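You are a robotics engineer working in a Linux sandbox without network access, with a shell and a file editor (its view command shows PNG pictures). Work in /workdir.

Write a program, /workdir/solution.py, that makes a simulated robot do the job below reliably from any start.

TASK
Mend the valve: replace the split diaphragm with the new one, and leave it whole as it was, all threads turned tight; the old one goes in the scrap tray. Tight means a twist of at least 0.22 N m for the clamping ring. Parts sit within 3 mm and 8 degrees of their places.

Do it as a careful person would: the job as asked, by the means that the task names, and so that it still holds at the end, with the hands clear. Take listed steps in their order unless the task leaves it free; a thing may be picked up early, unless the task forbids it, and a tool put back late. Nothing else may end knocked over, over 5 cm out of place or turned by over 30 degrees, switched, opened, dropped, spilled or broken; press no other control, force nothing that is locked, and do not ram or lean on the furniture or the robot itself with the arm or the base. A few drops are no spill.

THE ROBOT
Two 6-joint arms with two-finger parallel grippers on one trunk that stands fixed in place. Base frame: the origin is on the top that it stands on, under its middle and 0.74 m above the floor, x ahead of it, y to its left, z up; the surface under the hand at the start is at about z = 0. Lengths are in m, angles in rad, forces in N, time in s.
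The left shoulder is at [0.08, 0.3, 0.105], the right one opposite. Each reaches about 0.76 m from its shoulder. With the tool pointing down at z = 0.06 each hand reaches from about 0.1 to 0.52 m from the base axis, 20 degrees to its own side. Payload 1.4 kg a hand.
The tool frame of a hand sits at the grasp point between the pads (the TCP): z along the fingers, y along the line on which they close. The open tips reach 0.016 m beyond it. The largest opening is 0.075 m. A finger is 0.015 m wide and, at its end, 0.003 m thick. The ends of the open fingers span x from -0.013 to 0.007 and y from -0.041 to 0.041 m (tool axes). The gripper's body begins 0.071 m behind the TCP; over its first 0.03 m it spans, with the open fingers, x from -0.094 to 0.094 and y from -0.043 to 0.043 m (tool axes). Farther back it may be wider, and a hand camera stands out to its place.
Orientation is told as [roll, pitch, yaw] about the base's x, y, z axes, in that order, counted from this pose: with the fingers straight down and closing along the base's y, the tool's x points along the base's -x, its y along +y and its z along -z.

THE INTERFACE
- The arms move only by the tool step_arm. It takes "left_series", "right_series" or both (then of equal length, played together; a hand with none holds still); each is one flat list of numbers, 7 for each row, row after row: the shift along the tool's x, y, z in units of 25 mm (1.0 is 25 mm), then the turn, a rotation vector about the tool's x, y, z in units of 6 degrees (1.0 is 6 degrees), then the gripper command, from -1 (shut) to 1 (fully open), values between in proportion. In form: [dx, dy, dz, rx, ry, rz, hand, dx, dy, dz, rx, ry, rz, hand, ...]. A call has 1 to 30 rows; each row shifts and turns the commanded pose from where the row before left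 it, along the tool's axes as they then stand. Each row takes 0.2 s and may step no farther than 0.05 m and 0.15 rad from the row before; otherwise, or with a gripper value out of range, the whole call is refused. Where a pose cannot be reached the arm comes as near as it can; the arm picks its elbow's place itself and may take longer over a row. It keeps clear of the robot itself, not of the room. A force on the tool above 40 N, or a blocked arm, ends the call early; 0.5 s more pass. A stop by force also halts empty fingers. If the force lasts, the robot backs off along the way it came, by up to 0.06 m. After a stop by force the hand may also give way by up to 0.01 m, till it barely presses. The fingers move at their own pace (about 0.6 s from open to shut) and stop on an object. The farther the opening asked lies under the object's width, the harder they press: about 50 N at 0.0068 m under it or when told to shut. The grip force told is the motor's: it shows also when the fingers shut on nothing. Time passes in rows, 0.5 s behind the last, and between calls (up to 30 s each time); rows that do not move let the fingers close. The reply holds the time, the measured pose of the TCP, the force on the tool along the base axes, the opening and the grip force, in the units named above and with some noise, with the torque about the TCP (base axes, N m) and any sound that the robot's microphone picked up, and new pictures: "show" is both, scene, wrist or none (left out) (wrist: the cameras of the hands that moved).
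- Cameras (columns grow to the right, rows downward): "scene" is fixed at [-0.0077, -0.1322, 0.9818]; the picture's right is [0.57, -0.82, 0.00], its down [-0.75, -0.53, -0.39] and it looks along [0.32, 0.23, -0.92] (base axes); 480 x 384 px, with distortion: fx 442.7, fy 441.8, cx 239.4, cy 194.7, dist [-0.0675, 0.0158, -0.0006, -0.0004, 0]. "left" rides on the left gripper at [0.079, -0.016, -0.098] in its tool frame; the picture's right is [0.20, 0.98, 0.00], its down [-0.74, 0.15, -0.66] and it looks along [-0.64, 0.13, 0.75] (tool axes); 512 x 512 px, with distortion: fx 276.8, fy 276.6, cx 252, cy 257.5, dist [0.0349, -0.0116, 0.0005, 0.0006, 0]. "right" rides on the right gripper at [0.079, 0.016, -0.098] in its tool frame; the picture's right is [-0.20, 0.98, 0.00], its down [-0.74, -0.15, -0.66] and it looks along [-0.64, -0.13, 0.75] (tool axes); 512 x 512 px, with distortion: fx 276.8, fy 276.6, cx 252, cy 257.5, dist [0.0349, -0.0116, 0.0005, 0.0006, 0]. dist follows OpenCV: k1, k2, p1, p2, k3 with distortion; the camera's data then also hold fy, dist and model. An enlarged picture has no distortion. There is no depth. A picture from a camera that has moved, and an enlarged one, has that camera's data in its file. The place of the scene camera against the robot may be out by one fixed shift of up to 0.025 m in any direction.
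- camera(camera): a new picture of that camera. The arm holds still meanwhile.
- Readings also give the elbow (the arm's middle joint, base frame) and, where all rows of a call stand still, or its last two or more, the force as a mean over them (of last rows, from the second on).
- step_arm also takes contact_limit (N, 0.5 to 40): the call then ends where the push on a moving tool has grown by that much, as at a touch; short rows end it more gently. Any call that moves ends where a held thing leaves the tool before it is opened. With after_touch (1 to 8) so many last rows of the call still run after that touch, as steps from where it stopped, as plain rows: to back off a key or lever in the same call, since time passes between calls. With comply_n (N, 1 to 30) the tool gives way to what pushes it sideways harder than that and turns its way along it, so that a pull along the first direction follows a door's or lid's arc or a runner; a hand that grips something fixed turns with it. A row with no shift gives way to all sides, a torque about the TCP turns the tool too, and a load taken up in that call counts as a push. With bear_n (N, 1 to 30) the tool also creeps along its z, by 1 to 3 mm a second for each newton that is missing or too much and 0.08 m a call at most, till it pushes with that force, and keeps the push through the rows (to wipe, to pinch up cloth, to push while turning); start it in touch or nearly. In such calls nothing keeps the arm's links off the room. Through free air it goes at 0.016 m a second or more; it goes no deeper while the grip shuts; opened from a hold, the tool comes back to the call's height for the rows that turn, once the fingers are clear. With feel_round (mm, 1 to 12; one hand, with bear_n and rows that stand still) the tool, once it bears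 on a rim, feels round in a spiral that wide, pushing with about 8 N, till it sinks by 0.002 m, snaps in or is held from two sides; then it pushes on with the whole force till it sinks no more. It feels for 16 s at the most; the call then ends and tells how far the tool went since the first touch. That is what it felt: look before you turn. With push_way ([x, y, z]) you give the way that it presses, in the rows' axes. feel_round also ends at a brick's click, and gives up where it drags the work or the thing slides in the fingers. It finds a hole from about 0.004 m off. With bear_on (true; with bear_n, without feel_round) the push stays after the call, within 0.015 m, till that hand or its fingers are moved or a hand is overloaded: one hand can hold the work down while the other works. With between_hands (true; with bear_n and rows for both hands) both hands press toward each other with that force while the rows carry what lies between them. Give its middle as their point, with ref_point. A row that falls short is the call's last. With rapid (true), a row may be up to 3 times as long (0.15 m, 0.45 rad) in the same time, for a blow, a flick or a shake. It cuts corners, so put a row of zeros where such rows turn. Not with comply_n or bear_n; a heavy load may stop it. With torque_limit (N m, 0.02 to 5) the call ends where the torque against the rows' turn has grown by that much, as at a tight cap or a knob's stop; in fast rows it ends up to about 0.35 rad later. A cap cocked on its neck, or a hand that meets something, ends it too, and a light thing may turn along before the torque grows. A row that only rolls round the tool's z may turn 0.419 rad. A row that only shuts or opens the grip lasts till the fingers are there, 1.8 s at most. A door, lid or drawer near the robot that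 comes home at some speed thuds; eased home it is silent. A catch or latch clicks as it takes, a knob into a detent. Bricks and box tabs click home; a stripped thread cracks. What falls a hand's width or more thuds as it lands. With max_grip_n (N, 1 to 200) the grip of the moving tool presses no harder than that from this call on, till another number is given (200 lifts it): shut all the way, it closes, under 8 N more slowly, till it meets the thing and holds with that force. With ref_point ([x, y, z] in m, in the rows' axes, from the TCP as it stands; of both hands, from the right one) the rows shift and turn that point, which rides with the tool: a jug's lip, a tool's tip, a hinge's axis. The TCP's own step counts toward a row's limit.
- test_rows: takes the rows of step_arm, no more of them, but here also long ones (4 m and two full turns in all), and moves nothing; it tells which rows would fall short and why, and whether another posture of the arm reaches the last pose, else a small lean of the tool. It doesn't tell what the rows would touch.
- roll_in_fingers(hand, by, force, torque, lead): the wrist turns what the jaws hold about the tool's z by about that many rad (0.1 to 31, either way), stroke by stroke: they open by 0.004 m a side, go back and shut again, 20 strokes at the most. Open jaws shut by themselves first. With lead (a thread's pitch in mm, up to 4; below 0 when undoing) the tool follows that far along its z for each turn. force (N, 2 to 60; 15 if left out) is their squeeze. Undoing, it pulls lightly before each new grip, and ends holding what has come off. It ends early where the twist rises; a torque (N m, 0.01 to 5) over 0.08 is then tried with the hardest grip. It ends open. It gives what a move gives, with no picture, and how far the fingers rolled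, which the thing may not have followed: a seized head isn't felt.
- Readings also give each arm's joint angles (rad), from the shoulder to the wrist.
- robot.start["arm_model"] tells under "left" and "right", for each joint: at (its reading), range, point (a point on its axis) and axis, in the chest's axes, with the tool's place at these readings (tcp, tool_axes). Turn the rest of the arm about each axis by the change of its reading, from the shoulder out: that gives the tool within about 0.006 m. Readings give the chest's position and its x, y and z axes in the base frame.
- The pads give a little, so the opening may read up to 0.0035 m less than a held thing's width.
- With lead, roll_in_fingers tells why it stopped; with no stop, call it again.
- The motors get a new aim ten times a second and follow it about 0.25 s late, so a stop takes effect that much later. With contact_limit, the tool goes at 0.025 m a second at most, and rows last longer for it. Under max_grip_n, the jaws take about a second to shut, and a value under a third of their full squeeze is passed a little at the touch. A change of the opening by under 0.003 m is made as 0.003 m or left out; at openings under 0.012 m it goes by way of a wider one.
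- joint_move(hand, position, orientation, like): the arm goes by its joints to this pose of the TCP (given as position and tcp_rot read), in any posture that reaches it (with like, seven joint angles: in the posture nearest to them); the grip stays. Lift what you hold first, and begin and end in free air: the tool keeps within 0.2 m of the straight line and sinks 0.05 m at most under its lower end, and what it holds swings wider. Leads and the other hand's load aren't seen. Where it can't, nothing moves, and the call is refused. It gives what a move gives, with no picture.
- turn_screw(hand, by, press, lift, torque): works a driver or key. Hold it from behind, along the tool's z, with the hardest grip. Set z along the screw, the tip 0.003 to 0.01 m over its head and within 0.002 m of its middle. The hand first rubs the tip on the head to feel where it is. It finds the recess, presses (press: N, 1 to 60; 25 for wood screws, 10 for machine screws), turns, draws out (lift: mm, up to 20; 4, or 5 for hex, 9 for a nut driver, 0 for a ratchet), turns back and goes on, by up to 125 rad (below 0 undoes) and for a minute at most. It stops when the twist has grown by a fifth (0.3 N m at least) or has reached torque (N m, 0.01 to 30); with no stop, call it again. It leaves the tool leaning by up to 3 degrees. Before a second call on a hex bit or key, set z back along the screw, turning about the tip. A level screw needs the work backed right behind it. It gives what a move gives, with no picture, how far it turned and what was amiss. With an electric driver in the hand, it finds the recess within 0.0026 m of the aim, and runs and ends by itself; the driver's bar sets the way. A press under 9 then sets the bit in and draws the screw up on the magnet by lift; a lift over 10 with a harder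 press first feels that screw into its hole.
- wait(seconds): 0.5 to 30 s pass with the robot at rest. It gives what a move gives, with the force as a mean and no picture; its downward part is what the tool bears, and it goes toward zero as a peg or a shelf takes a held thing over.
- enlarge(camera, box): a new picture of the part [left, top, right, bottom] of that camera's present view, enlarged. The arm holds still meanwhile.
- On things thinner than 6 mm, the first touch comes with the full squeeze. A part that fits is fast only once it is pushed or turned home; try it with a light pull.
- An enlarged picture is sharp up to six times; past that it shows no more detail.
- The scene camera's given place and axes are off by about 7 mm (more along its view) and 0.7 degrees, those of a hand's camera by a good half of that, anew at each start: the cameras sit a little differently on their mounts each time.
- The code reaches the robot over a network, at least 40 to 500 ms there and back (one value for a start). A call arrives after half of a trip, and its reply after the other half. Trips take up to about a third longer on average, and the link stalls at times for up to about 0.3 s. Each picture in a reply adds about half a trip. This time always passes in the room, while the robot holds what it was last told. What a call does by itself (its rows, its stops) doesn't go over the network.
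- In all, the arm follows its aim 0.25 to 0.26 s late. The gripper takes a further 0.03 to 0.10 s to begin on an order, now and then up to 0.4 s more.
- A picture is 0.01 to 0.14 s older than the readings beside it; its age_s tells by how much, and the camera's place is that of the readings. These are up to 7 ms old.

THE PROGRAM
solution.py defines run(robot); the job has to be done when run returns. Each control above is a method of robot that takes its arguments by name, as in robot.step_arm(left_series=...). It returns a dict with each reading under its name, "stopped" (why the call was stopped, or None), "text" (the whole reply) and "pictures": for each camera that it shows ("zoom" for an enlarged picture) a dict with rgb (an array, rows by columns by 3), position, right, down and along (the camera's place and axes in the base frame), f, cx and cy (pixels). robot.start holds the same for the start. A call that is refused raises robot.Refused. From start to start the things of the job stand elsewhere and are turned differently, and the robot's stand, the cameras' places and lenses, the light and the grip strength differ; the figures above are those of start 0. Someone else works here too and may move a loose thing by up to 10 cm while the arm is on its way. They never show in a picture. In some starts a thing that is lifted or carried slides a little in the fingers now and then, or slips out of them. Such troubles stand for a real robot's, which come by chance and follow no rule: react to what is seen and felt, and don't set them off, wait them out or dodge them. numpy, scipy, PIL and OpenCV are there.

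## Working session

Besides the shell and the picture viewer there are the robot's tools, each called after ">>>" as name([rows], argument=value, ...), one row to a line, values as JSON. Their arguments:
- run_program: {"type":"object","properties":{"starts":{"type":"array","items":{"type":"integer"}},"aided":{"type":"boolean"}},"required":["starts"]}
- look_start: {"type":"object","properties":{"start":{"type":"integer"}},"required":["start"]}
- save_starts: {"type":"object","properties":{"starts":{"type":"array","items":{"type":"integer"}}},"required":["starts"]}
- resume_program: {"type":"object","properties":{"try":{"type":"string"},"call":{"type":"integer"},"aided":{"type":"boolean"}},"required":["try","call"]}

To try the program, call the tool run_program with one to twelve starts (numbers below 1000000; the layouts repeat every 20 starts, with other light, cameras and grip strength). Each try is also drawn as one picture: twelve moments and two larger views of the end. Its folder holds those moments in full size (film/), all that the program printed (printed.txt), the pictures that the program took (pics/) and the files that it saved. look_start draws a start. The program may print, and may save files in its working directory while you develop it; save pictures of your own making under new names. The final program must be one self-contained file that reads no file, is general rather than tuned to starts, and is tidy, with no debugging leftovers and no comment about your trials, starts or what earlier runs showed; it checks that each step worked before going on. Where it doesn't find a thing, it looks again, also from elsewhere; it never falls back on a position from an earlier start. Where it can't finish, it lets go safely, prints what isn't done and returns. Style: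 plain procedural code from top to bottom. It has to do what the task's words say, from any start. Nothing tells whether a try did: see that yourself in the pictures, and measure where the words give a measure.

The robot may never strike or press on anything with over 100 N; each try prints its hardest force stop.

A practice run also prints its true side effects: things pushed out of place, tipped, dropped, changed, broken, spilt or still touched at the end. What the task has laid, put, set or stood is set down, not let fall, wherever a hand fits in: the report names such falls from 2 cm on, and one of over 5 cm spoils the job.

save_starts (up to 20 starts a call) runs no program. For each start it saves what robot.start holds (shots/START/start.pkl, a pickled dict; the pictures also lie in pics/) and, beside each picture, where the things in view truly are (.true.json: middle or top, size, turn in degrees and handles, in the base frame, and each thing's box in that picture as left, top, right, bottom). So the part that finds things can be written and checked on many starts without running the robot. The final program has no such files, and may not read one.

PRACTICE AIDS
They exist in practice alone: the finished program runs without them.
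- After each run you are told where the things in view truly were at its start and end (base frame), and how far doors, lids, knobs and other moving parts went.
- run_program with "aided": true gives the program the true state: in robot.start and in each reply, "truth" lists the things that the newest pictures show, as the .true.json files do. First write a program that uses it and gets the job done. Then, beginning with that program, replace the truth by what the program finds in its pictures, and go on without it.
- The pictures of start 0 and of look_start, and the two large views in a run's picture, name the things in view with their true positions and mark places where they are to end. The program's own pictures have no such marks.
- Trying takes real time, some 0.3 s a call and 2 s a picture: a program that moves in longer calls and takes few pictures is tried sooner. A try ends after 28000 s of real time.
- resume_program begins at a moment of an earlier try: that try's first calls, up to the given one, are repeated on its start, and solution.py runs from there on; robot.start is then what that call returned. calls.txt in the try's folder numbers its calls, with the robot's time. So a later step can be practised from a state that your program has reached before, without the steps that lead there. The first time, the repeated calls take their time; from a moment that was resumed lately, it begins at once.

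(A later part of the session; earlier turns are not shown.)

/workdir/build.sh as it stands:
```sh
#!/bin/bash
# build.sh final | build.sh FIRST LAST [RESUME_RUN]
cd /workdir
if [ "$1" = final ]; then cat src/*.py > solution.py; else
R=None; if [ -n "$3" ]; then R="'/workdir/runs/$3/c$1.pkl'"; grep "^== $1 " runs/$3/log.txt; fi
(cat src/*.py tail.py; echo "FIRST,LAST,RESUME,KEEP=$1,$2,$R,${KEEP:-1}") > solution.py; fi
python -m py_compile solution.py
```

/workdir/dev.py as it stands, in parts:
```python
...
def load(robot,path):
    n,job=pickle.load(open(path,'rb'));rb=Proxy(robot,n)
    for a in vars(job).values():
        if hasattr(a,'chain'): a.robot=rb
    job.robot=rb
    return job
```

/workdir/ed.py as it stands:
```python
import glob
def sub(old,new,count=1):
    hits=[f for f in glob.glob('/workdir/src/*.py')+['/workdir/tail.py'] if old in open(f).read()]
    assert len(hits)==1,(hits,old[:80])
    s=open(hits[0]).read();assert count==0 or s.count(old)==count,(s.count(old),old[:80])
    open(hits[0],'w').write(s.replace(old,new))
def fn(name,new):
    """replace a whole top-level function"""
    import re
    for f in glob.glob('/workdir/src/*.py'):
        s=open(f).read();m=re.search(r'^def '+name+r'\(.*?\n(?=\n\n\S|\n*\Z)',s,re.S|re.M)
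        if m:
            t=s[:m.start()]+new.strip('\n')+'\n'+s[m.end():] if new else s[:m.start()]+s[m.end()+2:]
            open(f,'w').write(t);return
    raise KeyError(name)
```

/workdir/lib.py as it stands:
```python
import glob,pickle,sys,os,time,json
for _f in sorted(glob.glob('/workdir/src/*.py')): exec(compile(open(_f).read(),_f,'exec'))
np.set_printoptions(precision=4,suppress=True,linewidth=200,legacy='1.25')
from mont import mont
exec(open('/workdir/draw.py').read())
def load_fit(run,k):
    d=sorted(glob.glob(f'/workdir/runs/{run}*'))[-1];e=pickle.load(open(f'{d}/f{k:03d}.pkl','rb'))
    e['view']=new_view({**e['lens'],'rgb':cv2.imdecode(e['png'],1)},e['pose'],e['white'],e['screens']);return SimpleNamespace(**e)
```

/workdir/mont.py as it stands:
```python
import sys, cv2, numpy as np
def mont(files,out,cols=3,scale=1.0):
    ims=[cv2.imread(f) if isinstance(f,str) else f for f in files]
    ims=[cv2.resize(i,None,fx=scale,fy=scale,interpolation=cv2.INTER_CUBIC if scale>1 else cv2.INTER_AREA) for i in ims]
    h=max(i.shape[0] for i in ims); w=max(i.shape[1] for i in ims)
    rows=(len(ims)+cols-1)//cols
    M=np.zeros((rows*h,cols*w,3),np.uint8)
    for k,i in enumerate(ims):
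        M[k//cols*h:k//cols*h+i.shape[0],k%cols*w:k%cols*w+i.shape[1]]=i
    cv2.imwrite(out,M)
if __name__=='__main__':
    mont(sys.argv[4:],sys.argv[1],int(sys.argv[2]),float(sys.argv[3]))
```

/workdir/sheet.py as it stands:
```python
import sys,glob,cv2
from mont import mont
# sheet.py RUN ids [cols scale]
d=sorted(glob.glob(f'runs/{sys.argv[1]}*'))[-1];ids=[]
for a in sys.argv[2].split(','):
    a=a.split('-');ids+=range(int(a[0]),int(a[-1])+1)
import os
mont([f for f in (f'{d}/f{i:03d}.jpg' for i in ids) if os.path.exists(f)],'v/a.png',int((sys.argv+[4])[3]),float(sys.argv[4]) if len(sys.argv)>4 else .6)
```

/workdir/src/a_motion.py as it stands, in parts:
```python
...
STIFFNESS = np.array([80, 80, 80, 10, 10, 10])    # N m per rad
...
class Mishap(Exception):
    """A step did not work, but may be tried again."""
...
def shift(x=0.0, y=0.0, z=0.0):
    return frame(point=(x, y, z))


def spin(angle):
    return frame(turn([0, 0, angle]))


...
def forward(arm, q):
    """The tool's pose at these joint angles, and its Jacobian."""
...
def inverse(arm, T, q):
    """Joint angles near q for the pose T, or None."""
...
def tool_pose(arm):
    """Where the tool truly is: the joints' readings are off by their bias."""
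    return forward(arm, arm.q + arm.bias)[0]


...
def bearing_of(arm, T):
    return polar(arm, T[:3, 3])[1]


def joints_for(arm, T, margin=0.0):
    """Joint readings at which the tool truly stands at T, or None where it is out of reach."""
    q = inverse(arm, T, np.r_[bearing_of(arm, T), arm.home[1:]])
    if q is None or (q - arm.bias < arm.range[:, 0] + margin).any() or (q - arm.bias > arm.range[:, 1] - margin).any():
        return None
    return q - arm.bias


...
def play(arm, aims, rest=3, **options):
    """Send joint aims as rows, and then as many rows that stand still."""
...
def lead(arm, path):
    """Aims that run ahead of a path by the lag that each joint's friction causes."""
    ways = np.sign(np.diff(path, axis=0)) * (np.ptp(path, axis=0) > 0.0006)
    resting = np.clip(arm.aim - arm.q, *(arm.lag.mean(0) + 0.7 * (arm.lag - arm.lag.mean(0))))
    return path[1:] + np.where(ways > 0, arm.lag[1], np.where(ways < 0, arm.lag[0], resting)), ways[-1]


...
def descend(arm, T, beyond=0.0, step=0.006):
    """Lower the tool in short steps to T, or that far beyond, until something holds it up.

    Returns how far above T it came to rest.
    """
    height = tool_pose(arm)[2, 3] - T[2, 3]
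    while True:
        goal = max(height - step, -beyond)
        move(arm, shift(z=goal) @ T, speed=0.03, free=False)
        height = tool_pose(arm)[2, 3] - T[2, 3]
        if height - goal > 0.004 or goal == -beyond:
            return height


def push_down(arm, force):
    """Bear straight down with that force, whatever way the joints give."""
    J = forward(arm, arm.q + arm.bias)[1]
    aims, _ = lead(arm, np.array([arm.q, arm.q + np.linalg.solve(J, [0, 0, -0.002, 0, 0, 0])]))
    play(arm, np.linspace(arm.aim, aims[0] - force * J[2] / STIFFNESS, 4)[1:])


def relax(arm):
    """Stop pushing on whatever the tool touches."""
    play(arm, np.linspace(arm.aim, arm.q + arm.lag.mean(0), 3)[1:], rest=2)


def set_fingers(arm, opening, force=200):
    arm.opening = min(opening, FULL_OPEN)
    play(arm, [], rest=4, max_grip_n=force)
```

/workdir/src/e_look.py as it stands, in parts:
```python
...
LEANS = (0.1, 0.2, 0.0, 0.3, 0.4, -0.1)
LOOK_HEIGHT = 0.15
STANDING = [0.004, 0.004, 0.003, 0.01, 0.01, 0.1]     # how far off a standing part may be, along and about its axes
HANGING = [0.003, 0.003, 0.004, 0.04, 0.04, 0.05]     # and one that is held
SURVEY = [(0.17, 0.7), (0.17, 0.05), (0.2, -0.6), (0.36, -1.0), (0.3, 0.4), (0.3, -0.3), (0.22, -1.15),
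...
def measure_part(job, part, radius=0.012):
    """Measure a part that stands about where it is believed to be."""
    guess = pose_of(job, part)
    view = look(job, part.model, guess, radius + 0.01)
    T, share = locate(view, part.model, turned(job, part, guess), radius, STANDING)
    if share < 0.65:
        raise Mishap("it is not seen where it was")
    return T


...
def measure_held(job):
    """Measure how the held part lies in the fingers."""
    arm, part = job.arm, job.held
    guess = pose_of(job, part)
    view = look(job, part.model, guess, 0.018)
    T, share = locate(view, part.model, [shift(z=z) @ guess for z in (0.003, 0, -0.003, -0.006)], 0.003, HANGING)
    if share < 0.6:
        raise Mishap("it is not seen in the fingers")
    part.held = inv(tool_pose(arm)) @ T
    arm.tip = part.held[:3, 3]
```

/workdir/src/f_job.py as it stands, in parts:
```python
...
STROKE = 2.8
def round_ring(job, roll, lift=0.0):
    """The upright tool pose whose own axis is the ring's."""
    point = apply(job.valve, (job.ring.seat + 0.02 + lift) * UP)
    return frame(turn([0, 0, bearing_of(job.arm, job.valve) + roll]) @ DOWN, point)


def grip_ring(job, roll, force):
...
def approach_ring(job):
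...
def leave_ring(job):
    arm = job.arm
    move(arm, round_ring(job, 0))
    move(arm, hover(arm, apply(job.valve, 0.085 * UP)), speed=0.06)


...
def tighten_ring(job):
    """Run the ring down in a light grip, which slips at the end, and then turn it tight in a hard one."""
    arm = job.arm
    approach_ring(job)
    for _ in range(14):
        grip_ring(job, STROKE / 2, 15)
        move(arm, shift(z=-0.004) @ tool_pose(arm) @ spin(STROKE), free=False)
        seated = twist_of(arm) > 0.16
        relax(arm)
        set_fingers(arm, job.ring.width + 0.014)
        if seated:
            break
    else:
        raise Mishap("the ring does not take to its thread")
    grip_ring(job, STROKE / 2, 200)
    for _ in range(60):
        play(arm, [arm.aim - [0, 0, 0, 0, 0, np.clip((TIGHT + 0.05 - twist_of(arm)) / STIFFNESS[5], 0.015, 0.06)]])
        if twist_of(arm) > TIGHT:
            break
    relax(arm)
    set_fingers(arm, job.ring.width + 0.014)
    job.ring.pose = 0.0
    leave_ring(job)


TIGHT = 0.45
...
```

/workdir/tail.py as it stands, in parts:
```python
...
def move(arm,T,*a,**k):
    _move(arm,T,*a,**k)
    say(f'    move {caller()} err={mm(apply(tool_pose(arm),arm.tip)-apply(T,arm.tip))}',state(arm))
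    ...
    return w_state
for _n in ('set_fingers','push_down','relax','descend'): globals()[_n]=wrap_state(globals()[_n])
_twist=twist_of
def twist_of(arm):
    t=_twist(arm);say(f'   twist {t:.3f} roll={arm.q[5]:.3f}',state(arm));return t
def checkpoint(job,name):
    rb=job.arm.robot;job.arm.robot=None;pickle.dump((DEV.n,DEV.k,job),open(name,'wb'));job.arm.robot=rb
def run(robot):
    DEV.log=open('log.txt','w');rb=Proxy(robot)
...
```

```bash
cd /workdir && cat > lg.sh <<'EOF'
#!/bin/bash
# lg.sh RUN FROM [TO] [grep -v pattern]
d=$(ls -d /workdir/runs/$1* | tail -1)
awk -v a=$2 -v b=${3:-$2} '/^== /{s=$2} s>=a&&s<=b' $d/log.txt | grep -v "^ *~\|\^\^\|${4:-zzzz}" | sed 's/  */ /g; s/\[ /[/g; s/<transfer//; s/ t=[0-9]*//' | cut -c1-${W:-150}
EOF
chmod +x lg.sh; ./lg.sh 020 7 8
```

```text
== 7 coil off call 55 real 44
 move travel<take err=[1.5 -0.3 0. ] n=56 tip=[249.6 284.7 131. ] F=[-1.35, 0.25, -1.15] Tz=-0.01 w=55.9 pull=[-2 7 -18 12 -3 1]
 move travel<take err=[0.4 -1.4 2.1] n=57 tip=[212.7 59.3 133.1] F=[-0.73, 1.73, -1.13] Tz=-0.03 w=55.9 pull=[11 13 -16 -8 13 15]
 fit 20 n=58 measure_valve<take share=0.99 at=[211.1 59.5 -0.2] tilt=0.002 off=[-1.2 -1.1 -0.2 -1.1 -2.1 -3.2]
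 move take err=[-0.2 -0. 0.3] n=59 tip=[212.2 60.6 115.3] F=[0.57, -0.15, 0.73] Tz=-0.01 w=55.9 pull=[9 8 14 -8 9 10]
 fit 21 n=60 measure_part<take share=0.78 at=[212. 61.2 59.5] tilt=0.005 off=[-0.3 0.6 0.5 4.6 -1.7 -2. ]
 move descend<take err=[-0.3 0. -0.5] n=61 tip=[211.7 61.2 102.8] F=[0.31, -0.72, 0.75] Tz=0.03 w=55.9 pull=[7 7 12 -7 7 -11]
 move descend<take err=[-0.6 -0.1 0. ] n=62 tip=[211.4 61. 90.8] F=[0.41, -0.31, 1.24] Tz=0.04 w=55.9 pull=[5 5 12 -7 11 -10]
 move descend<take err=[0. 0.2 0.5] n=63 tip=[212. 61.3 79.3] F=[-0.08, 0.27, 0.94] Tz=0.02 w=55.9 pull=[3 13 14 -9 6 -8]
 move descend<take err=[0.9 0.5 0.3] n=64 tip=[212.9 61.6 78.8] F=[0.28, -0.51, 0.76] Tz=-0.01 w=55.9 pull=[-4 5 10 -5 -10 11]
 descend take [] 0.3 n=64 tip=[212.9 61.6 78.8] F=[0.28, -0.51, 0.76] Tz=-0.01 w=55.9 pull=[-4 5 10 -5 -10 11]
 move settle<take err=[-0.4 -0.3 0.3] n=65 tip=[211.6 60.8 78.8] F=[0.08, -0.63, 0.31] Tz=-0.02 w=55.9 pull=[-6 5 9 -5 -8 6]
 set_fingers take [0] n=66 tip=[211.7 60.9 78.7] F=[-0.21, 0.17, 0.78] Tz=-0.01 w=37.2 pull=[-6 5 9 -5 -9 6]
 move take err=[0.5 2.1 -3.7] n=67 tip=[212.2 63.1 117.3] F=[-1.14, 1.23, -2.65] Tz=-0.01 w=37.2 pull=[1 6 -26 14 -4 10]
 fit 22 n=68 measure_held<take share=0.78 at=[212.4 63.2 117.2] tilt=0.017 off=[0.2 0.1 -3.1 0.7 1.7 6.8]
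 move travel<park err=[-0.1 2.3 -1.5] n=69 tip=[362.4 259.8 119.5] F=[-2.53, -0.28, -2.48] Tz=0.03 w=37.2 pull=[-2 3 -14 6 -10 -3]
 fit 23 n=71 measure_held<park share=0.75 at=[362.1 259.8 119.6] tilt=0.014 off=[-0.3 0.1 -2.9 1.2 4.1 0.8]
 move travel<park err=[-0.4 -0.4 0.7] n=72 tip=[362.1 257.1 45. ] F=[0.2, 0.39, -0.31] Tz=-0.01 w=37.2 pull=[7 8 12 -8 -11 13]
 move park err=[-0.3 0.5 -0.3] n=73 tip=[362.2 258. 16.7] F=[0.45, 0.53, -0.46] Tz=-0.01 w=37.2 pull=[6 11 8 -4 7 11]
 move descend<park err=[0.3 -0.4 1.2] n=74 tip=[362.8 257.1 12.9] F=[0.22, 0.02, -0.2] Tz=-0.02 w=37.2 pull=[5 14 9 -5 -10 -5]
 move descend<park err=[0.2 0.9 0.8] n=75 tip=[362.7 258.4 8.7] F=[0.34, -0.18, 0.05] Tz=0.01 w=37.2 pull=[-2 15 6 -3 -12 -2]
 move descend<park err=[-0.5 0.8 -0.2] n=76 tip=[362. 258.3 3.5] F=[-0.03, 0.02, -0.06] Tz=-0.01 w=37.2 pull=[-1 11 6 -4 -13 -1]
 move descend<park err=[-0.7 0.5 4.4] n=77 tip=[361.8 258. 2.8] F=[0.67, -0.23, 4.89] Tz=0.0 w=37.2 pull=[-2 16 20 -24 -14 10]
 descend park [] -2.2 n=77 tip=[361.8 258. 2.8] F=[0.67, -0.23, 4.89] Tz=0.0 w=37.2 pull=[-2 16 20 -24 -14 10]
 relax let_go<park [] n=78 tip=[361.9 257.6 3.2] F=[-0.46, -0.07, 2.38] Tz=-0.01 w=37.2 pull=[0 -3 -1 0 -3 4]
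 set_fingers let_go<park [0.0534] n=79 tip=[362. 257.9 3.2] F=[0.31, -0.08, 0.08] Tz=-0.04 w=53.2 pull=[2 -1 -3 2 -1 4]
 move let_go<park err=[-1.3 -0.3 -3.7] n=80 tip=[360.6 257.3 57.5] F=[0.09, 0.04, -1.37] Tz=0.0 w=53.2 pull=[-1 -19 -25 16 -3 3]
 fit 24 n=81 measure_part<park share=0.81 at=[362.9 257.5 2.7] tilt=0.012 off=[1.1 -0.1 -0.4 11.7 0.3 -16.8]
== 8 unscrew call 81 real 62
 move travel<approach_ring err=[0.4 0.7 -2.2] n=82 tip=[361.1 258. 128.8] F=[-1.43, 0.1, -1.51] Tz=0.01 w=63.5 pull=[1 6 -27 19 -3 6]
 move travel<approach_ring err=[2.8 -2. 0.5] n=83 tip=[215.2 58.6 131.5] F=[1.56, -1.25, 0.73] Tz=-0.01 w=63.5 pull=[16 -25 19 -2 15 15]
 fit 25 n=84 measure_valve<approach_ring share=1.00 at=[211.2 60. 0.1] tilt=0.001 off=[-1.2 -0.6 0.1 0.7 -1.2 -3. ]
 move approach_ring<unscrew_ring err=[-1.4 1.3 0.6] n=85 tip=[211. 61.9 85.6] F=[0.3, 0.04, 0.58] Tz=-0.02 w=63.5 pull=[10 14 12 -7 8 10]
 fit 26 n=86 measure_valve<approach_ring share=0.99 at=[211.5 60. -0.3] tilt=0.001 off=[-0.9 -0.6 -0.3 -0.4 -0.7 0.7]
 move descend<approach_ring err=[-0.6 -0.6 1.9] n=87 tip=[211.2 60.9 75.9] F=[-1.09, 1.61, -0.69] Tz=-0.03 w=63.5 pull=[6 18 -25 16 -10 9]
 move descend<approach_ring err=[-0.2 0.1 0.9] n=88 tip=[211.6 61.5 64.7] F=[0.2, 0.06, 1.03] Tz=0.03 w=63.5 pull=[7 12 16 -9 11 9]
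 move descend<approach_ring err=[-0.7 0.5 0.3] n=89 tip=[211.1 61.9 53.1] F=[0.28, -0.55, 0.67] Tz=-0.04 w=63.5 pull=[6 14 11 -7 11 9]
 move descend<approach_ring err=[-0.7 0.5 1.1] n=90 tip=[211.1 61.9 53.1] F=[0.1, 0.41, 0.28] Tz=-0.01 w=63.5 pull=[6 6 8 -10 12 9]
 descend approach_ring<unscrew_ring [] 1.1 n=90 tip=[211.1 61.9 53.1] F=[0.1, 0.41, 0.28] Tz=-0.01 w=63.5 pull=[6 6 8 -10 12 9]
Traceback (most recent call last):
 File "solution.py", line 1230, in run
 try: step(job,*args)
 File "solution.py", line 1090, in unscrew_ring
 grip_ring(job, -STROKE / 2, 200)
 File "solution.py", line 1061, in grip_ring
 move(arm, round_ring(job, roll))
 File "solution.py", line 1210, in move
 _move(arm,T,*a,**k)
 File "solution.py", line 239, in move
 aims, ways = lead(arm, path_to(arm, T, speed))
 File "solution.py", line 218, in path_to
 goal = goal_joints(arm, T)
 File "solution.py", line 208, in goal_joints
 raise Mishap("a pose is out of reach")
<run_path>.Mishap: a pose is out of reach

end call 90
```

```bash
cd /workdir && wc -l src/*.py && python - <<'EOF'
from lib import *
n,k,job=pickle.load(open('runs/020_start0/end.pkl','rb'));arm=job.arm
print(arm.range.T,arm.bias,arm.q,arm.home)
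for r in (0,-.5,-1,-1.4,1.4):
    T=round_ring(job,r);print(r,inverse(arm,T,np.r_[bearing_of(arm,T),arm.home[1:]]),inverse(arm,T,arm.q+arm.bias))
EOF
```

```text
  286 src/a_motion.py
  202 src/b_vision.py
   79 src/c_models.py
   47 src/d_maps.py
  240 src/e_look.py
  310 src/f_job.py
 1164 total
[[-2.5831 -1.5359  0.0349 -1.5359  0.0349 -2.0595]
 [ 3.0194  2.0595  3.0543  1.5359  3.1067  2.0595]] [-0.0095  0.      0.0084 -0.0416  0.0383 -0.0367] [1.016  0.239  1.8089 1.1284 1.5344 0.0368] [0.0106 0.4311 1.3292 1.3858 1.5609 0.0161]
0 [1.0041 0.2413 1.8185 1.0818 1.5707 0.    ] [1.0041 0.2413 1.8185 1.0818 1.5707 0.    ]
-0.5 [ 1.0694  0.2241  1.84    1.0774  1.5707 -0.4346] [ 1.0694  0.2241  1.84    1.0774  1.5707 -0.4346]
-1 [ 1.1239  0.1752  1.8994  1.067   1.5707 -0.8801] [ 1.1239  0.1752  1.8994  1.067   1.5707 -0.8801]
-1.4 [1.1519 0.1189 1.9646 1.058  1.5707 5.031 ] [ 1.1519  0.1189  1.9646  1.058   1.5707 -1.2522]
1.4 [0.8561 0.1191 1.9644 1.058  1.5707 1.2521] [0.8561 0.1191 1.9644 1.058  1.5707 1.2521]
```

```bash
cd /workdir && python - <<'EOF'
from ed import *
sub("np.r_[bearing_of(arm, T), arm.home[1:]]","np.r_[bearing_of(arm, T) * arm.axes[0, 2], arm.home[1:]]")
fn('push_down','''
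def bear(arm, force=0.0, twist=0.0):
    """Push straight down with that force and twist clockwise, however the joints give."""
    J, wrench = forward(arm, arm.q + arm.bias)[1], np.array([0, 0, -force, 0, 0, -twist])
    way = np.linalg.solve(J, np.sign(wrench) * [0, 0, 0.002, 0, 0, 0.03])
    aims, _ = lead(arm, np.array([arm.q, arm.q + way]))
    play(arm, np.linspace(arm.aim, aims[0] - way + J.T @ wrench / STIFFNESS, 4)[1:])
''')
sub("push_down(arm, force)","bear(arm, force)")
sub("'push_down'","'bear'")
fn('twist_of','''
def twist_of(arm):
    """The twist with which the hand turns what it holds clockwise, seen from above."""
    return arm.reply[arm.hand + "_wrist_torque"][2]
''')
sub('''        play(arm, [arm.aim - [0, 0, 0, 0, 0, np.clip((TIGHT + 0.05 - twist_of(arm)) / STIFFNESS[5], 0.015, 0.06)]])
''','''        bear(arm, twist=TIGHT + 0.05)
''')
sub("for _ in range(60):","for _ in range(25):")
sub("        if height - goal > 0.004 or goal == -beyond:","        if height - goal > 0.004 or goal == -beyond or height < 0.0015 - beyond:")
EOF
./build.sh 8 99 020_start0
```

```text
== 8 unscrew call 81 real 62
```

>>> resume_program(try="020_start0", call=81, aided=true)

```text
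start 0: the program ran to its end; ended at 396 s after 86 calls; force stops 0; side effects: sv ring is still touched; picture: runs/021_start0/film.png
truly, at the start (base frame, m): returned valve body middle [0.198, 0.054, 0.024], turned -145.0 degrees; new diaphragm middle [0.281, 0.202, 0.019], turned 41.0 degrees; solenoid coil middle [0.2, 0.051, 0.077], turned -145.0 degrees; clamping ring middle [0.198, 0.054, 0.049], turned -145.0 degrees; coil cap middle [0.198, 0.054, 0.104], turned -145.0 degrees; scrap tray top [0.306, -0.139, 0.004], turned -61.0 degrees; valve repair tray middle [0.298, 0.293, 0.006], turned -94.0 degrees; scrap tray middle [0.306, -0.139, 0.014], turned -61.0 degrees; solenoid valve leaflet middle [0.603, 0.131, 0.133], turned -94.0 degrees
truly, at the end (base frame, m): returned valve body middle [0.198, 0.054, 0.024], turned -144.0 degrees; core tube middle [0.198, 0.054, 0.077], turned -142.0 degrees; solenoid coil middle [0.358, 0.249, 0.024], turned -100.0 degrees; clamping ring middle [0.198, 0.054, 0.053], turned 45.0 degrees; scrap tray top [0.306, -0.139, 0.004], turned -61.0 degrees; scrap tray middle [0.306, -0.139, 0.014], turned -61.0 degrees; valve repair tray middle [0.298, 0.293, 0.006], turned -94.0 degrees; solenoid valve leaflet middle [0.603, 0.131, 0.133], turned -94.0 degrees
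FAILED 8 unscrew Mishap('stopped in row 15 (left hand): the held thing left the tool; the commanded pose is now the measured one')
calls 167 real 112
```

```bash
cd /workdir && W=175 ./lg.sh 021 8 8 "settle\|File\|descend<" | sed 's/<unscrew_ring//' | tail -62
```

```text
 move travel<approach_ring err=[2.2 -1.6 0.5] n=83 tip=[214.6 59. 131.5] F=[1.17, -1.53, 0.66] Tz=0.01 w=63.5 pull=[14 -20 14 0 15 18]
 fit 25 n=84 measure_valve<approach_ring share=0.99 at=[211.2 60.1 -0.1] tilt=0.002 off=[-1.2 -0.5 -0.1 -0.8 -1.6 -2.6]
 move approach_ring err=[-1.3 1.5 1. ] n=85 tip=[211.1 62.1 86. ] F=[0.68, -0.04, 0.83] Tz=-0.04 w=63.5 pull=[11 12 11 -8 11 14]
 fit 26 n=86 measure_valve<approach_ring share=0.99 at=[211.4 60.1 -0.2] tilt=0.001 off=[-1. -0.5 -0.2 1.4 -0. -0.1]
 descend approach_ring [] 1.6 n=90 tip=[212.1 61.7 53.6] F=[0.36, -0.5, 1.01] Tz=-0.01 w=63.5 pull=[5 7 14 -10 8 9]
 move grip_ring err=[-1.4 0.1 1. ] n=91 tip=[211.7 61.4 53. ] F=[0.66, -1.38, 0.61] Tz=0.04 w=63.5 pull=[8 -19 15 -12 -9 -14]
 set_fingers grip_ring [0, 200] n=93 tip=[213.1 60.6 53.2] F=[-0.58, 0.11, -0.21] Tz=0.0 w=49.0 pull=[6 -13 6 -6 11 -7]
 move unscrew_ring err=[0.2 1.2 -6.6] n=95 tip=[211.7 60.8 52.6] F=[0.6, 0.85, -1.72] Tz=-0.08 w=49.0 pull=[-3 -34 3 5 -12 27]
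 relax unscrew_ring [] n=96 tip=[211.6 60.5 52.3] F=[-0.11, -0.1, -0.02] Tz=0.05 w=49.0 pull=[1 -5 -4 4 0 2]
 set_fingers unscrew_ring [0.063] n=97 tip=[211.7 60.7 52.2] F=[-0.24, 0.04, -0.31] Tz=-0.03 w=63.1 pull=[1 -4 -5 4 0 3]
 move grip_ring err=[-1. 0.1 0.1] n=99 tip=[212.1 61.4 52.1] F=[0.68, -1.41, 0.17] Tz=0.01 w=63.1 pull=[7 -15 11 -8 -8 -15]
 set_fingers grip_ring [0, 200] n=101 tip=[213.6 60.8 52.2] F=[-0.28, -0.12, 0.27] Tz=0.04 w=49.4 pull=[7 -12 6 -6 12 -7]
 move unscrew_ring err=[-0.5 0.8 -6.6] n=103 tip=[211.5 60.5 51.6] F=[1.7, -2.31, -1.19] Tz=-0.05 w=49.4 pull=[-1 -30 -1 6 -5 13]
 relax unscrew_ring [] n=104 tip=[211.4 60.4 51.3] F=[-0.04, -1.86, -0.15] Tz=-0.01 w=49.4 pull=[1 -5 -4 2 2 2]
 set_fingers unscrew_ring [0.063] n=105 tip=[211.4 60.5 51.3] F=[-0.05, -0.55, -0.2] Tz=-0.03 w=63.5 pull=[1 -4 -5 2 2 2]
 move grip_ring err=[1. 0.2 -0.3] n=107 tip=[214.1 61.5 51.7] F=[0.97, -1.72, 0.49] Tz=0.01 w=63.5 pull=[8 -21 14 -10 8 -12]
 set_fingers grip_ring [0, 200] n=112 tip=[213.7 60.7 51.5] F=[-1.58, 0.32, 2.4] Tz=0.06 w=49.0 pull=[-2 7 8 -5 -10 -9]
 move unscrew_ring err=[0.1 1.4 -6.2] n=114 tip=[212.2 61. 51.3] F=[1.37, 0.01, -3.41] Tz=-0.1 w=49.0 pull=[-2 -25 0 8 -11 24]
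 relax unscrew_ring [] n=115 tip=[212.1 60.8 51. ] F=[-0.09, 0.42, -1.59] Tz=0.0 w=49.0 pull=[2 -2 -5 0 -1 0]
 set_fingers unscrew_ring [0.063] n=116 tip=[212.4 60.9 51. ] F=[0.28, -0.44, -0.3] Tz=0.02 w=63.1 pull=[3 0 -6 2 0 1]
 move grip_ring err=[-0.6 -0.5 -1.1] n=118 tip=[212.5 60.8 50.9] F=[0.67, -1.56, 0.28] Tz=0.0 w=63.1 pull=[6 -21 15 -9 -8 -14]
 set_fingers grip_ring [0, 200] n=119 tip=[212.7 60.6 50.8] F=[0.74, -0.62, -0.01] Tz=0.02 w=49.4 pull=[6 -20 14 -7 -8 -13]
 move unscrew_ring err=[0.4 1.6 -6.4] n=121 tip=[211.5 61.1 50.4] F=[1.43, -1.01, -3.72] Tz=0.0 w=49.4 pull=[-2 -29 1 9 0 21]
 relax unscrew_ring [] n=122 tip=[211.5 60.7 50.3] F=[-0.48, 0.16, -0.83] Tz=-0.02 w=49.4 pull=[1 -4 -3 -1 0 -3]
 set_fingers unscrew_ring [0.063] n=123 tip=[211.5 60.7 50.3] F=[-0.04, -0.46, -0.38] Tz=0.03 w=63.5 pull=[1 -5 -3 -1 0 -1]
 move grip_ring err=[-0.3 0.2 -0.1] n=125 tip=[212.8 61.5 51.9] F=[1.09, -1.82, 0.37] Tz=0.03 w=63.5 pull=[6 -18 14 -9 -8 -16]
 set_fingers grip_ring [0, 200] n=126 tip=[213.1 61. 52. ] F=[1.27, -0.84, 0.1] Tz=0.08 w=49.4 pull=[6 -19 15 -8 -8 -13]
 move unscrew_ring err=[-0.6 0.6 -6.4] n=128 tip=[210.8 60.6 51.6] F=[1.1, -0.47, -2.54] Tz=-0.05 w=49.4 pull=[-2 -31 2 8 -5 22]
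 relax unscrew_ring [] n=129 tip=[210.7 60.2 51.2] F=[-0.43, 0.52, 0.11] Tz=-0.03 w=49.4 pull=[0 -4 -4 0 -2 -3]
 set_fingers unscrew_ring [0.063] n=130 tip=[210.5 60.1 51.4] F=[0.04, -0.11, -0.3] Tz=-0.01 w=62.3 pull=[-1 -4 -4 -1 -2 -3]
 move grip_ring err=[-0.5 0.3 -0.4] n=132 tip=[212.6 61.6 51.6] F=[1.09, -1.62, 0.4] Tz=0.03 w=62.3 pull=[6 -17 11 -7 -6 -21]
 set_fingers grip_ring [0, 200] n=133 tip=[213.4 61.1 51.4] F=[1.54, -2.13, 1.01] Tz=0.03 w=49.0 pull=[8 -16 9 -3 -6 -8]
 move unscrew_ring err=[-0.9 0.5 -6.7] n=135 tip=[210.8 60.5 50.7] F=[0.69, -1.09, -1.59] Tz=-0.05 w=49.0 pull=[-6 -30 2 7 -10 21]
 relax unscrew_ring [] n=136 tip=[210.5 60.1 50.5] F=[0.27, -0.04, 0.1] Tz=-0.03 w=49.0 pull=[0 -4 -4 0 1 -3]
 set_fingers unscrew_ring [0.063] n=137 tip=[210.5 60.1 50.5] F=[0.25, -0.17, -0.38] Tz=-0.01 w=63.1 pull=[-1 -1 -7 2 -1 -5]
 move grip_ring err=[-1.2 0.3 1.2] n=139 tip=[211.9 61.6 53.2] F=[1.17, -1.37, 0.6] Tz=0.01 w=63.1 pull=[3 -15 11 -10 -6 -19]
 set_fingers grip_ring [0, 200] n=143 tip=[212.8 60.6 52.5] F=[0.67, -1.33, 0.63] Tz=-0.02 w=49.0 pull=[0 -10 4 -10 -6 9]
 move unscrew_ring err=[0.9 -0.6 -2.2] n=145 tip=[212.1 58.9 56.4] F=[1.5, -0.74, -0.33] Tz=-0.04 w=49.0 pull=[-7 -19 8 -1 -15 16]
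 relax unscrew_ring [] n=146 tip=[212.2 59. 56.2] F=[-0.2, -0.02, -1.42] Tz=0.03 w=49.0 pull=[1 -4 -4 -5 1 -5]
 set_fingers unscrew_ring [0.063] n=147 tip=[212.2 59. 56.3] F=[-0.4, 0.11, -0.54] Tz=-0.01 w=63.1 pull=[1 -4 -4 -5 1 -5]
 move grip_ring err=[0.7 0.2 0.9] n=149 tip=[213.8 61.5 52.9] F=[1.21, -1.46, 0.71] Tz=0.05 w=63.1 pull=[6 -15 11 -12 -5 -12]
 set_fingers grip_ring [0, 200] n=150 tip=[213.8 61.5 52.9] F=[1.23, -1.34, -0.01] Tz=0.01 w=49.4 pull=[6 -13 9 -10 -6 -9]
 move unscrew_ring err=[-1.2 -1. -2.4] n=152 tip=[211. 59.4 56.5] F=[1.14, -1.95, -1.01] Tz=0.01 w=49.4 pull=[-6 -23 12 -11 -2 11]
 relax unscrew_ring [] n=153 tip=[210.5 59.3 56.3] F=[0.11, -0.15, -1.23] Tz=0.01 w=49.4 pull=[0 -2 -6 -3 1 -3]
 set_fingers unscrew_ring [0.063] n=154 tip=[210.4 59.1 56.4] F=[-0.27, 0.37, -0.56] Tz=-0.01 w=63.5 pull=[-1 -1 -6 -3 1 -2]
 move grip_ring err=[0.5 -1. -0.3] n=156 tip=[213.6 60.3 51.7] F=[0.84, -1.71, 0.46] Tz=0.01 w=63.5 pull=[6 -15 13 -11 9 -10]
 set_fingers grip_ring [0, 200] n=158 tip=[213. 61.2 51.7] F=[1.3, -1.29, -0.12] Tz=0.0 w=49.0 pull=[5 -11 7 7 7 7]
 move unscrew_ring err=[1.3 0.9 -4.3] n=160 tip=[212.6 61.1 53.4] F=[1.75, -0.9, -1.5] Tz=-0.75 w=49.0 pull=[-13 -26 11 10 -13 93]
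 relax unscrew_ring [] n=161 tip=[212.6 60.7 53.3] F=[0.25, -0.59, -1.11] Tz=-0.13 w=49.0 pull=[0 -1 -5 0 0 3]
 set_fingers unscrew_ring [0.063] n=162 tip=[212.4 60.6 53.3] F=[0.17, -0.25, -0.28] Tz=0.04 w=63.1 pull=[-1 -1 -5 0 0 2]
 move grip_ring err=[0.5 -0.4 0.2] n=164 tip=[213.6 60.9 52.2] F=[1.17, -1.43, 0.54] Tz=0.03 w=63.1 pull=[7 -16 14 -10 -7 -17]
 set_fingers grip_ring [0, 200] n=165 tip=[213.4 61.1 52.1] F=[1.33, -0.78, 0.3] Tz=0.06 w=49.0 pull=[6 -17 14 -12 -7 -15]
 [166 step_arm] {'stopped': 'stopped in row 15 (left hand): the held thing left the tool; the commanded pose is now the measured one', 'stopped in row 15 (left hand)': 'the he
Traceback (most recent call last):
<run_path>.Mishap: stopped in row 15 (left hand): the held thing left the tool; the commanded pose is now the measured one

end call 167
```

```bash
cd /workdir && ls runs/021_start0/film | tail -4 && python - <<'EOF'
from ed import *
fn('unscrew_ring','''
def unscrew_ring(job):
    """Turn the ring back, until a light pull lifts it."""
    arm = job.arm
    approach_ring(job)
    for _ in range(14):
        grip_ring(job, -STROKE / 2, 200)
        move(arm, shift(z=0.002) @ tool_pose(arm) @ spin(-STROKE), free=False)
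        twist_of(arm)
        turned = tool_pose(arm)
        move(arm, shift(z=0.009) @ turned, speed=0.03, free=False)
        free = tool_pose(arm)[2, 3] - turned[2, 3] > 0.0035
        if free:
            descend(arm, turned, beyond=0.008, step=0.005)
        relax(arm)
        set_fingers(arm, job.ring.width + 0.014)
        if free:
            job.ring.pose = 0.0045
            return leave_ring(job)
    raise Mishap("the ring does not come off its thread")
''')
EOF
./build.sh 8 99 020_start0
```

```text
08_220s.png
09_281s.png
10_331s.png
11_396s.png
== 8 unscrew call 81 real 62
```

>>> resume_program(try="020_start0", call=81, aided=true)

```text
start 0: the program ran to its end; ended at 375 s after 88 calls; force stops 0; side effects: none; picture: runs/022_start0/film.png
truly, at the start (base frame, m): returned valve body middle [0.198, 0.054, 0.024], turned -145.0 degrees; new diaphragm middle [0.281, 0.202, 0.019], turned 41.0 degrees; solenoid coil middle [0.2, 0.051, 0.077], turned -145.0 degrees; clamping ring middle [0.198, 0.054, 0.049], turned -145.0 degrees; coil cap middle [0.198, 0.054, 0.104], turned -145.0 degrees; scrap tray top [0.306, -0.139, 0.004], turned -61.0 degrees; valve repair tray middle [0.298, 0.293, 0.006], turned -94.0 degrees; scrap tray middle [0.306, -0.139, 0.014], turned -61.0 degrees; solenoid valve leaflet middle [0.603, 0.131, 0.133], turned -94.0 degrees
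truly, at the end (base frame, m): returned valve body middle [0.198, 0.054, 0.024], turned -145.0 degrees; new diaphragm middle [0.281, 0.202, 0.019], turned 41.0 degrees; core tube middle [0.198, 0.054, 0.077], turned -145.0 degrees; solenoid coil middle [0.358, 0.249, 0.024], turned -100.0 degrees; clamping ring middle [0.198, 0.054, 0.053], turned -108.0 degrees; scrap tray top [0.306, -0.139, 0.004], turned -61.0 degrees; scrap tray middle [0.306, -0.139, 0.014], turned -61.0 degrees; valve repair tray middle [0.298, 0.293, 0.006], turned -94.0 degrees; solenoid valve leaflet middle [0.603, 0.131, 0.133], turned -94.0 degrees
FAILED 9 ring off Mishap('it is not seen where it was')
calls 169 real 110
```

```bash
cd /workdir && W=165 ./lg.sh 022 8 9 "settle\|File\|descend<\|relax\|set_fing\|grip_ring\|twist" | sed 's/<unscrew_ring//' | tail -24; python sheet.py 022 26-30 3 .8
```

```text
 move unscrew_ring err=[-1.1 1. -8.7] n=128 tip=[210.6 61.4 52. ] F=[-1.48, -0.83, -10.24] Tz=-0.05 w=49.0 pull=[-3 -22 -47 40 -5 7]
 move unscrew_ring err=[0.3 0.2 -2.6] n=137 tip=[211.6 60.6 53.2] F=[1.87, -2.07, 0.25] Tz=-0.07 w=49.8 pull=[-8 -16 4 -1 -9 14]
 move unscrew_ring err=[-1.1 0.6 -8.5] n=138 tip=[210.4 61.3 53.7] F=[-1.21, -0.26, -10.85] Tz=-0.05 w=49.8 pull=[-4 -23 -44 39 -6 2]
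 move unscrew_ring err=[0.8 0.6 -2.9] n=147 tip=[212.3 60.8 50.5] F=[0.79, -0.3, -0.61] Tz=-0.06 w=49.0 pull=[-7 -22 4 0 -10 20]
 move unscrew_ring err=[-1.2 0.6 -8.4] n=148 tip=[211. 61.4 51.1] F=[-1.23, 0.28, -10.84] Tz=-0.04 w=49.0 pull=[-5 -24 -46 41 -6 8]
 move unscrew_ring err=[-0.8 -0.1 -2.9] n=157 tip=[210.6 59.9 50.9] F=[1.46, -1.01, -0.66] Tz=-0.03 w=49.0 pull=[-7 -22 10 -4 -12 9]
 move unscrew_ring err=[-0.9 0.9 -3. ] n=158 tip=[209.6 60.8 57. ] F=[-0.2, 0.26, -2.31] Tz=-0.03 w=49.0 pull=[-3 -23 -25 14 -10 4]
 descend unscrew_ring [] -0.5 n=160 tip=[209.9 59.6 50.5] F=[1.8, -0.8, 7.93] Tz=-0.03 w=49.0 pull=[-5 22 25 -26 -10 -14]
 move leave_ring err=[-1.1 0.5 0.1] n=163 tip=[210.7 61.9 52.1] F=[-0.7, 1.45, -0.57] Tz=0.03 w=63.1 pull=[2 15 -20 7 -10 -19]
 move leave_ring err=[0.3 -1.5 -0. ] n=164 tip=[212.7 59.1 85. ] F=[0.18, -0.12, -0.7] Tz=-0.02 w=63.1 pull=[1 -17 -19 14 8 -15]
== 9 ring off call 164 real 107
 move travel<take err=[-0. 1. -2.2] n=165 tip=[212.6 60.2 128.8] F=[-0.67, 1.61, -1.42] Tz=-0.01 w=67.3 pull=[2 15 -28 17 4 -9]
 move travel<take err=[-0.3 0.5 -0.1] n=166 tip=[212. 61.1 130.9] F=[-0.35, 1.49, -0.98] Tz=-0.01 w=67.3 pull=[1 11 -26 13 8 11]
 fit 27 n=167 measure_valve<take share=0.99 at=[213. 61.1 0.3] tilt=0.000 off=[0.6 0.5 0.3 -0.2 -0.2 1. ]
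 move take err=[-1.3 0.7 -0.9] n=168 tip=[211.1 61.3 80.6] F=[-0.09, 0.06, 0.72] Tz=0.02 w=67.3 pull=[2 18 5 -5 13 8]
 fit 28 n=169 measure_part<take share=0.64 at=[212.6 60.6 44.7] tilt=0.005 off=[0.3 0. 1.2 -4.7 -2.2 -0.1]
Traceback (most recent call last):
<run_path>.Mishap: it is not seen where it was

end call 169
```

View /workdir/v/a.png

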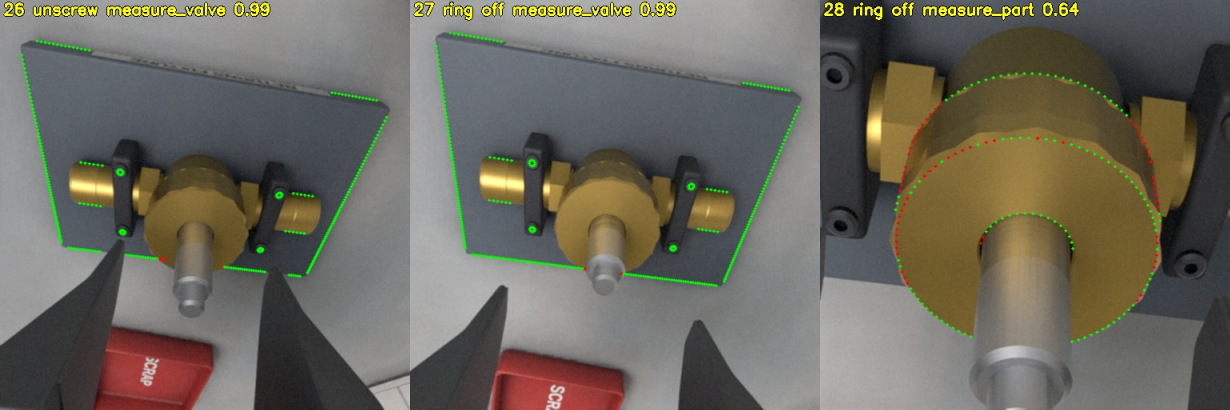

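```bash
cd /workdir && python - <<'EOF'
from ed import *
sub('''    if share < 0.65:
        raise Mishap("it is not seen where it was")''','''    if share < SEEN:
        raise Mishap("it is not seen where it was")''')
sub('''    if share < 0.6:
        raise Mishap("it is not seen in the fingers")''','''    if share < SEEN:
        raise Mishap("it is not seen in the fingers")''')
sub("LOOK_HEIGHT = 0.15\n","LOOK_HEIGHT = 0.15\nSEEN = 0.4\n")
sub("shift(z=0.009) @ turned","shift(z=0.0075) @ turned")
sub("turned[2, 3] > 0.0035","turned[2, 3] > 0.003")
EOF
./build.sh 9 99 022_start0
```

```text
== 9 ring off call 164 real 107
```

>>> resume_program(try="022_start0", call=164, aided=true)

```text
start 0: the program ran to its end; ended at 625 s after 150 calls; force stops 0; side effects: none; picture: runs/023_start0/film.png
truly, at the start (base frame, m): returned valve body middle [0.198, 0.054, 0.024], turned -145.0 degrees; new diaphragm middle [0.281, 0.202, 0.019], turned 41.0 degrees; solenoid coil middle [0.2, 0.051, 0.077], turned -145.0 degrees; clamping ring middle [0.198, 0.054, 0.049], turned -145.0 degrees; coil cap middle [0.198, 0.054, 0.104], turned -145.0 degrees; scrap tray top [0.306, -0.139, 0.004], turned -61.0 degrees; valve repair tray middle [0.298, 0.293, 0.006], turned -94.0 degrees; scrap tray middle [0.306, -0.139, 0.014], turned -61.0 degrees; solenoid valve leaflet middle [0.603, 0.131, 0.133], turned -94.0 degrees
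truly, at the end (base frame, m): returned valve body middle [0.198, 0.054, 0.024], turned -145.0 degrees; core tube middle [0.198, 0.055, 0.077], turned -139.0 degrees; solenoid coil middle [0.358, 0.249, 0.024], turned -100.0 degrees; clamping ring middle [0.295, 0.261, 0.015], turned -44.0 degrees; coil cap middle [0.24, 0.278, 0.012], turned -91.0 degrees; split diaphragm middle [0.282, -0.124, 0.018], turned -147.0 degrees; scrap tray top [0.306, -0.139, 0.004], turned -61.0 degrees; valve repair tray middle [0.298, 0.293, 0.006], turned -94.0 degrees; solenoid valve leaflet middle [0.603, 0.131, 0.133], turned -94.0 degrees; scrap tray middle [0.306, -0.139, 0.014], turned -61.0 degrees
FAILED 14 ring on Mishap('it is not seen where it was')
calls 314 real 91
```

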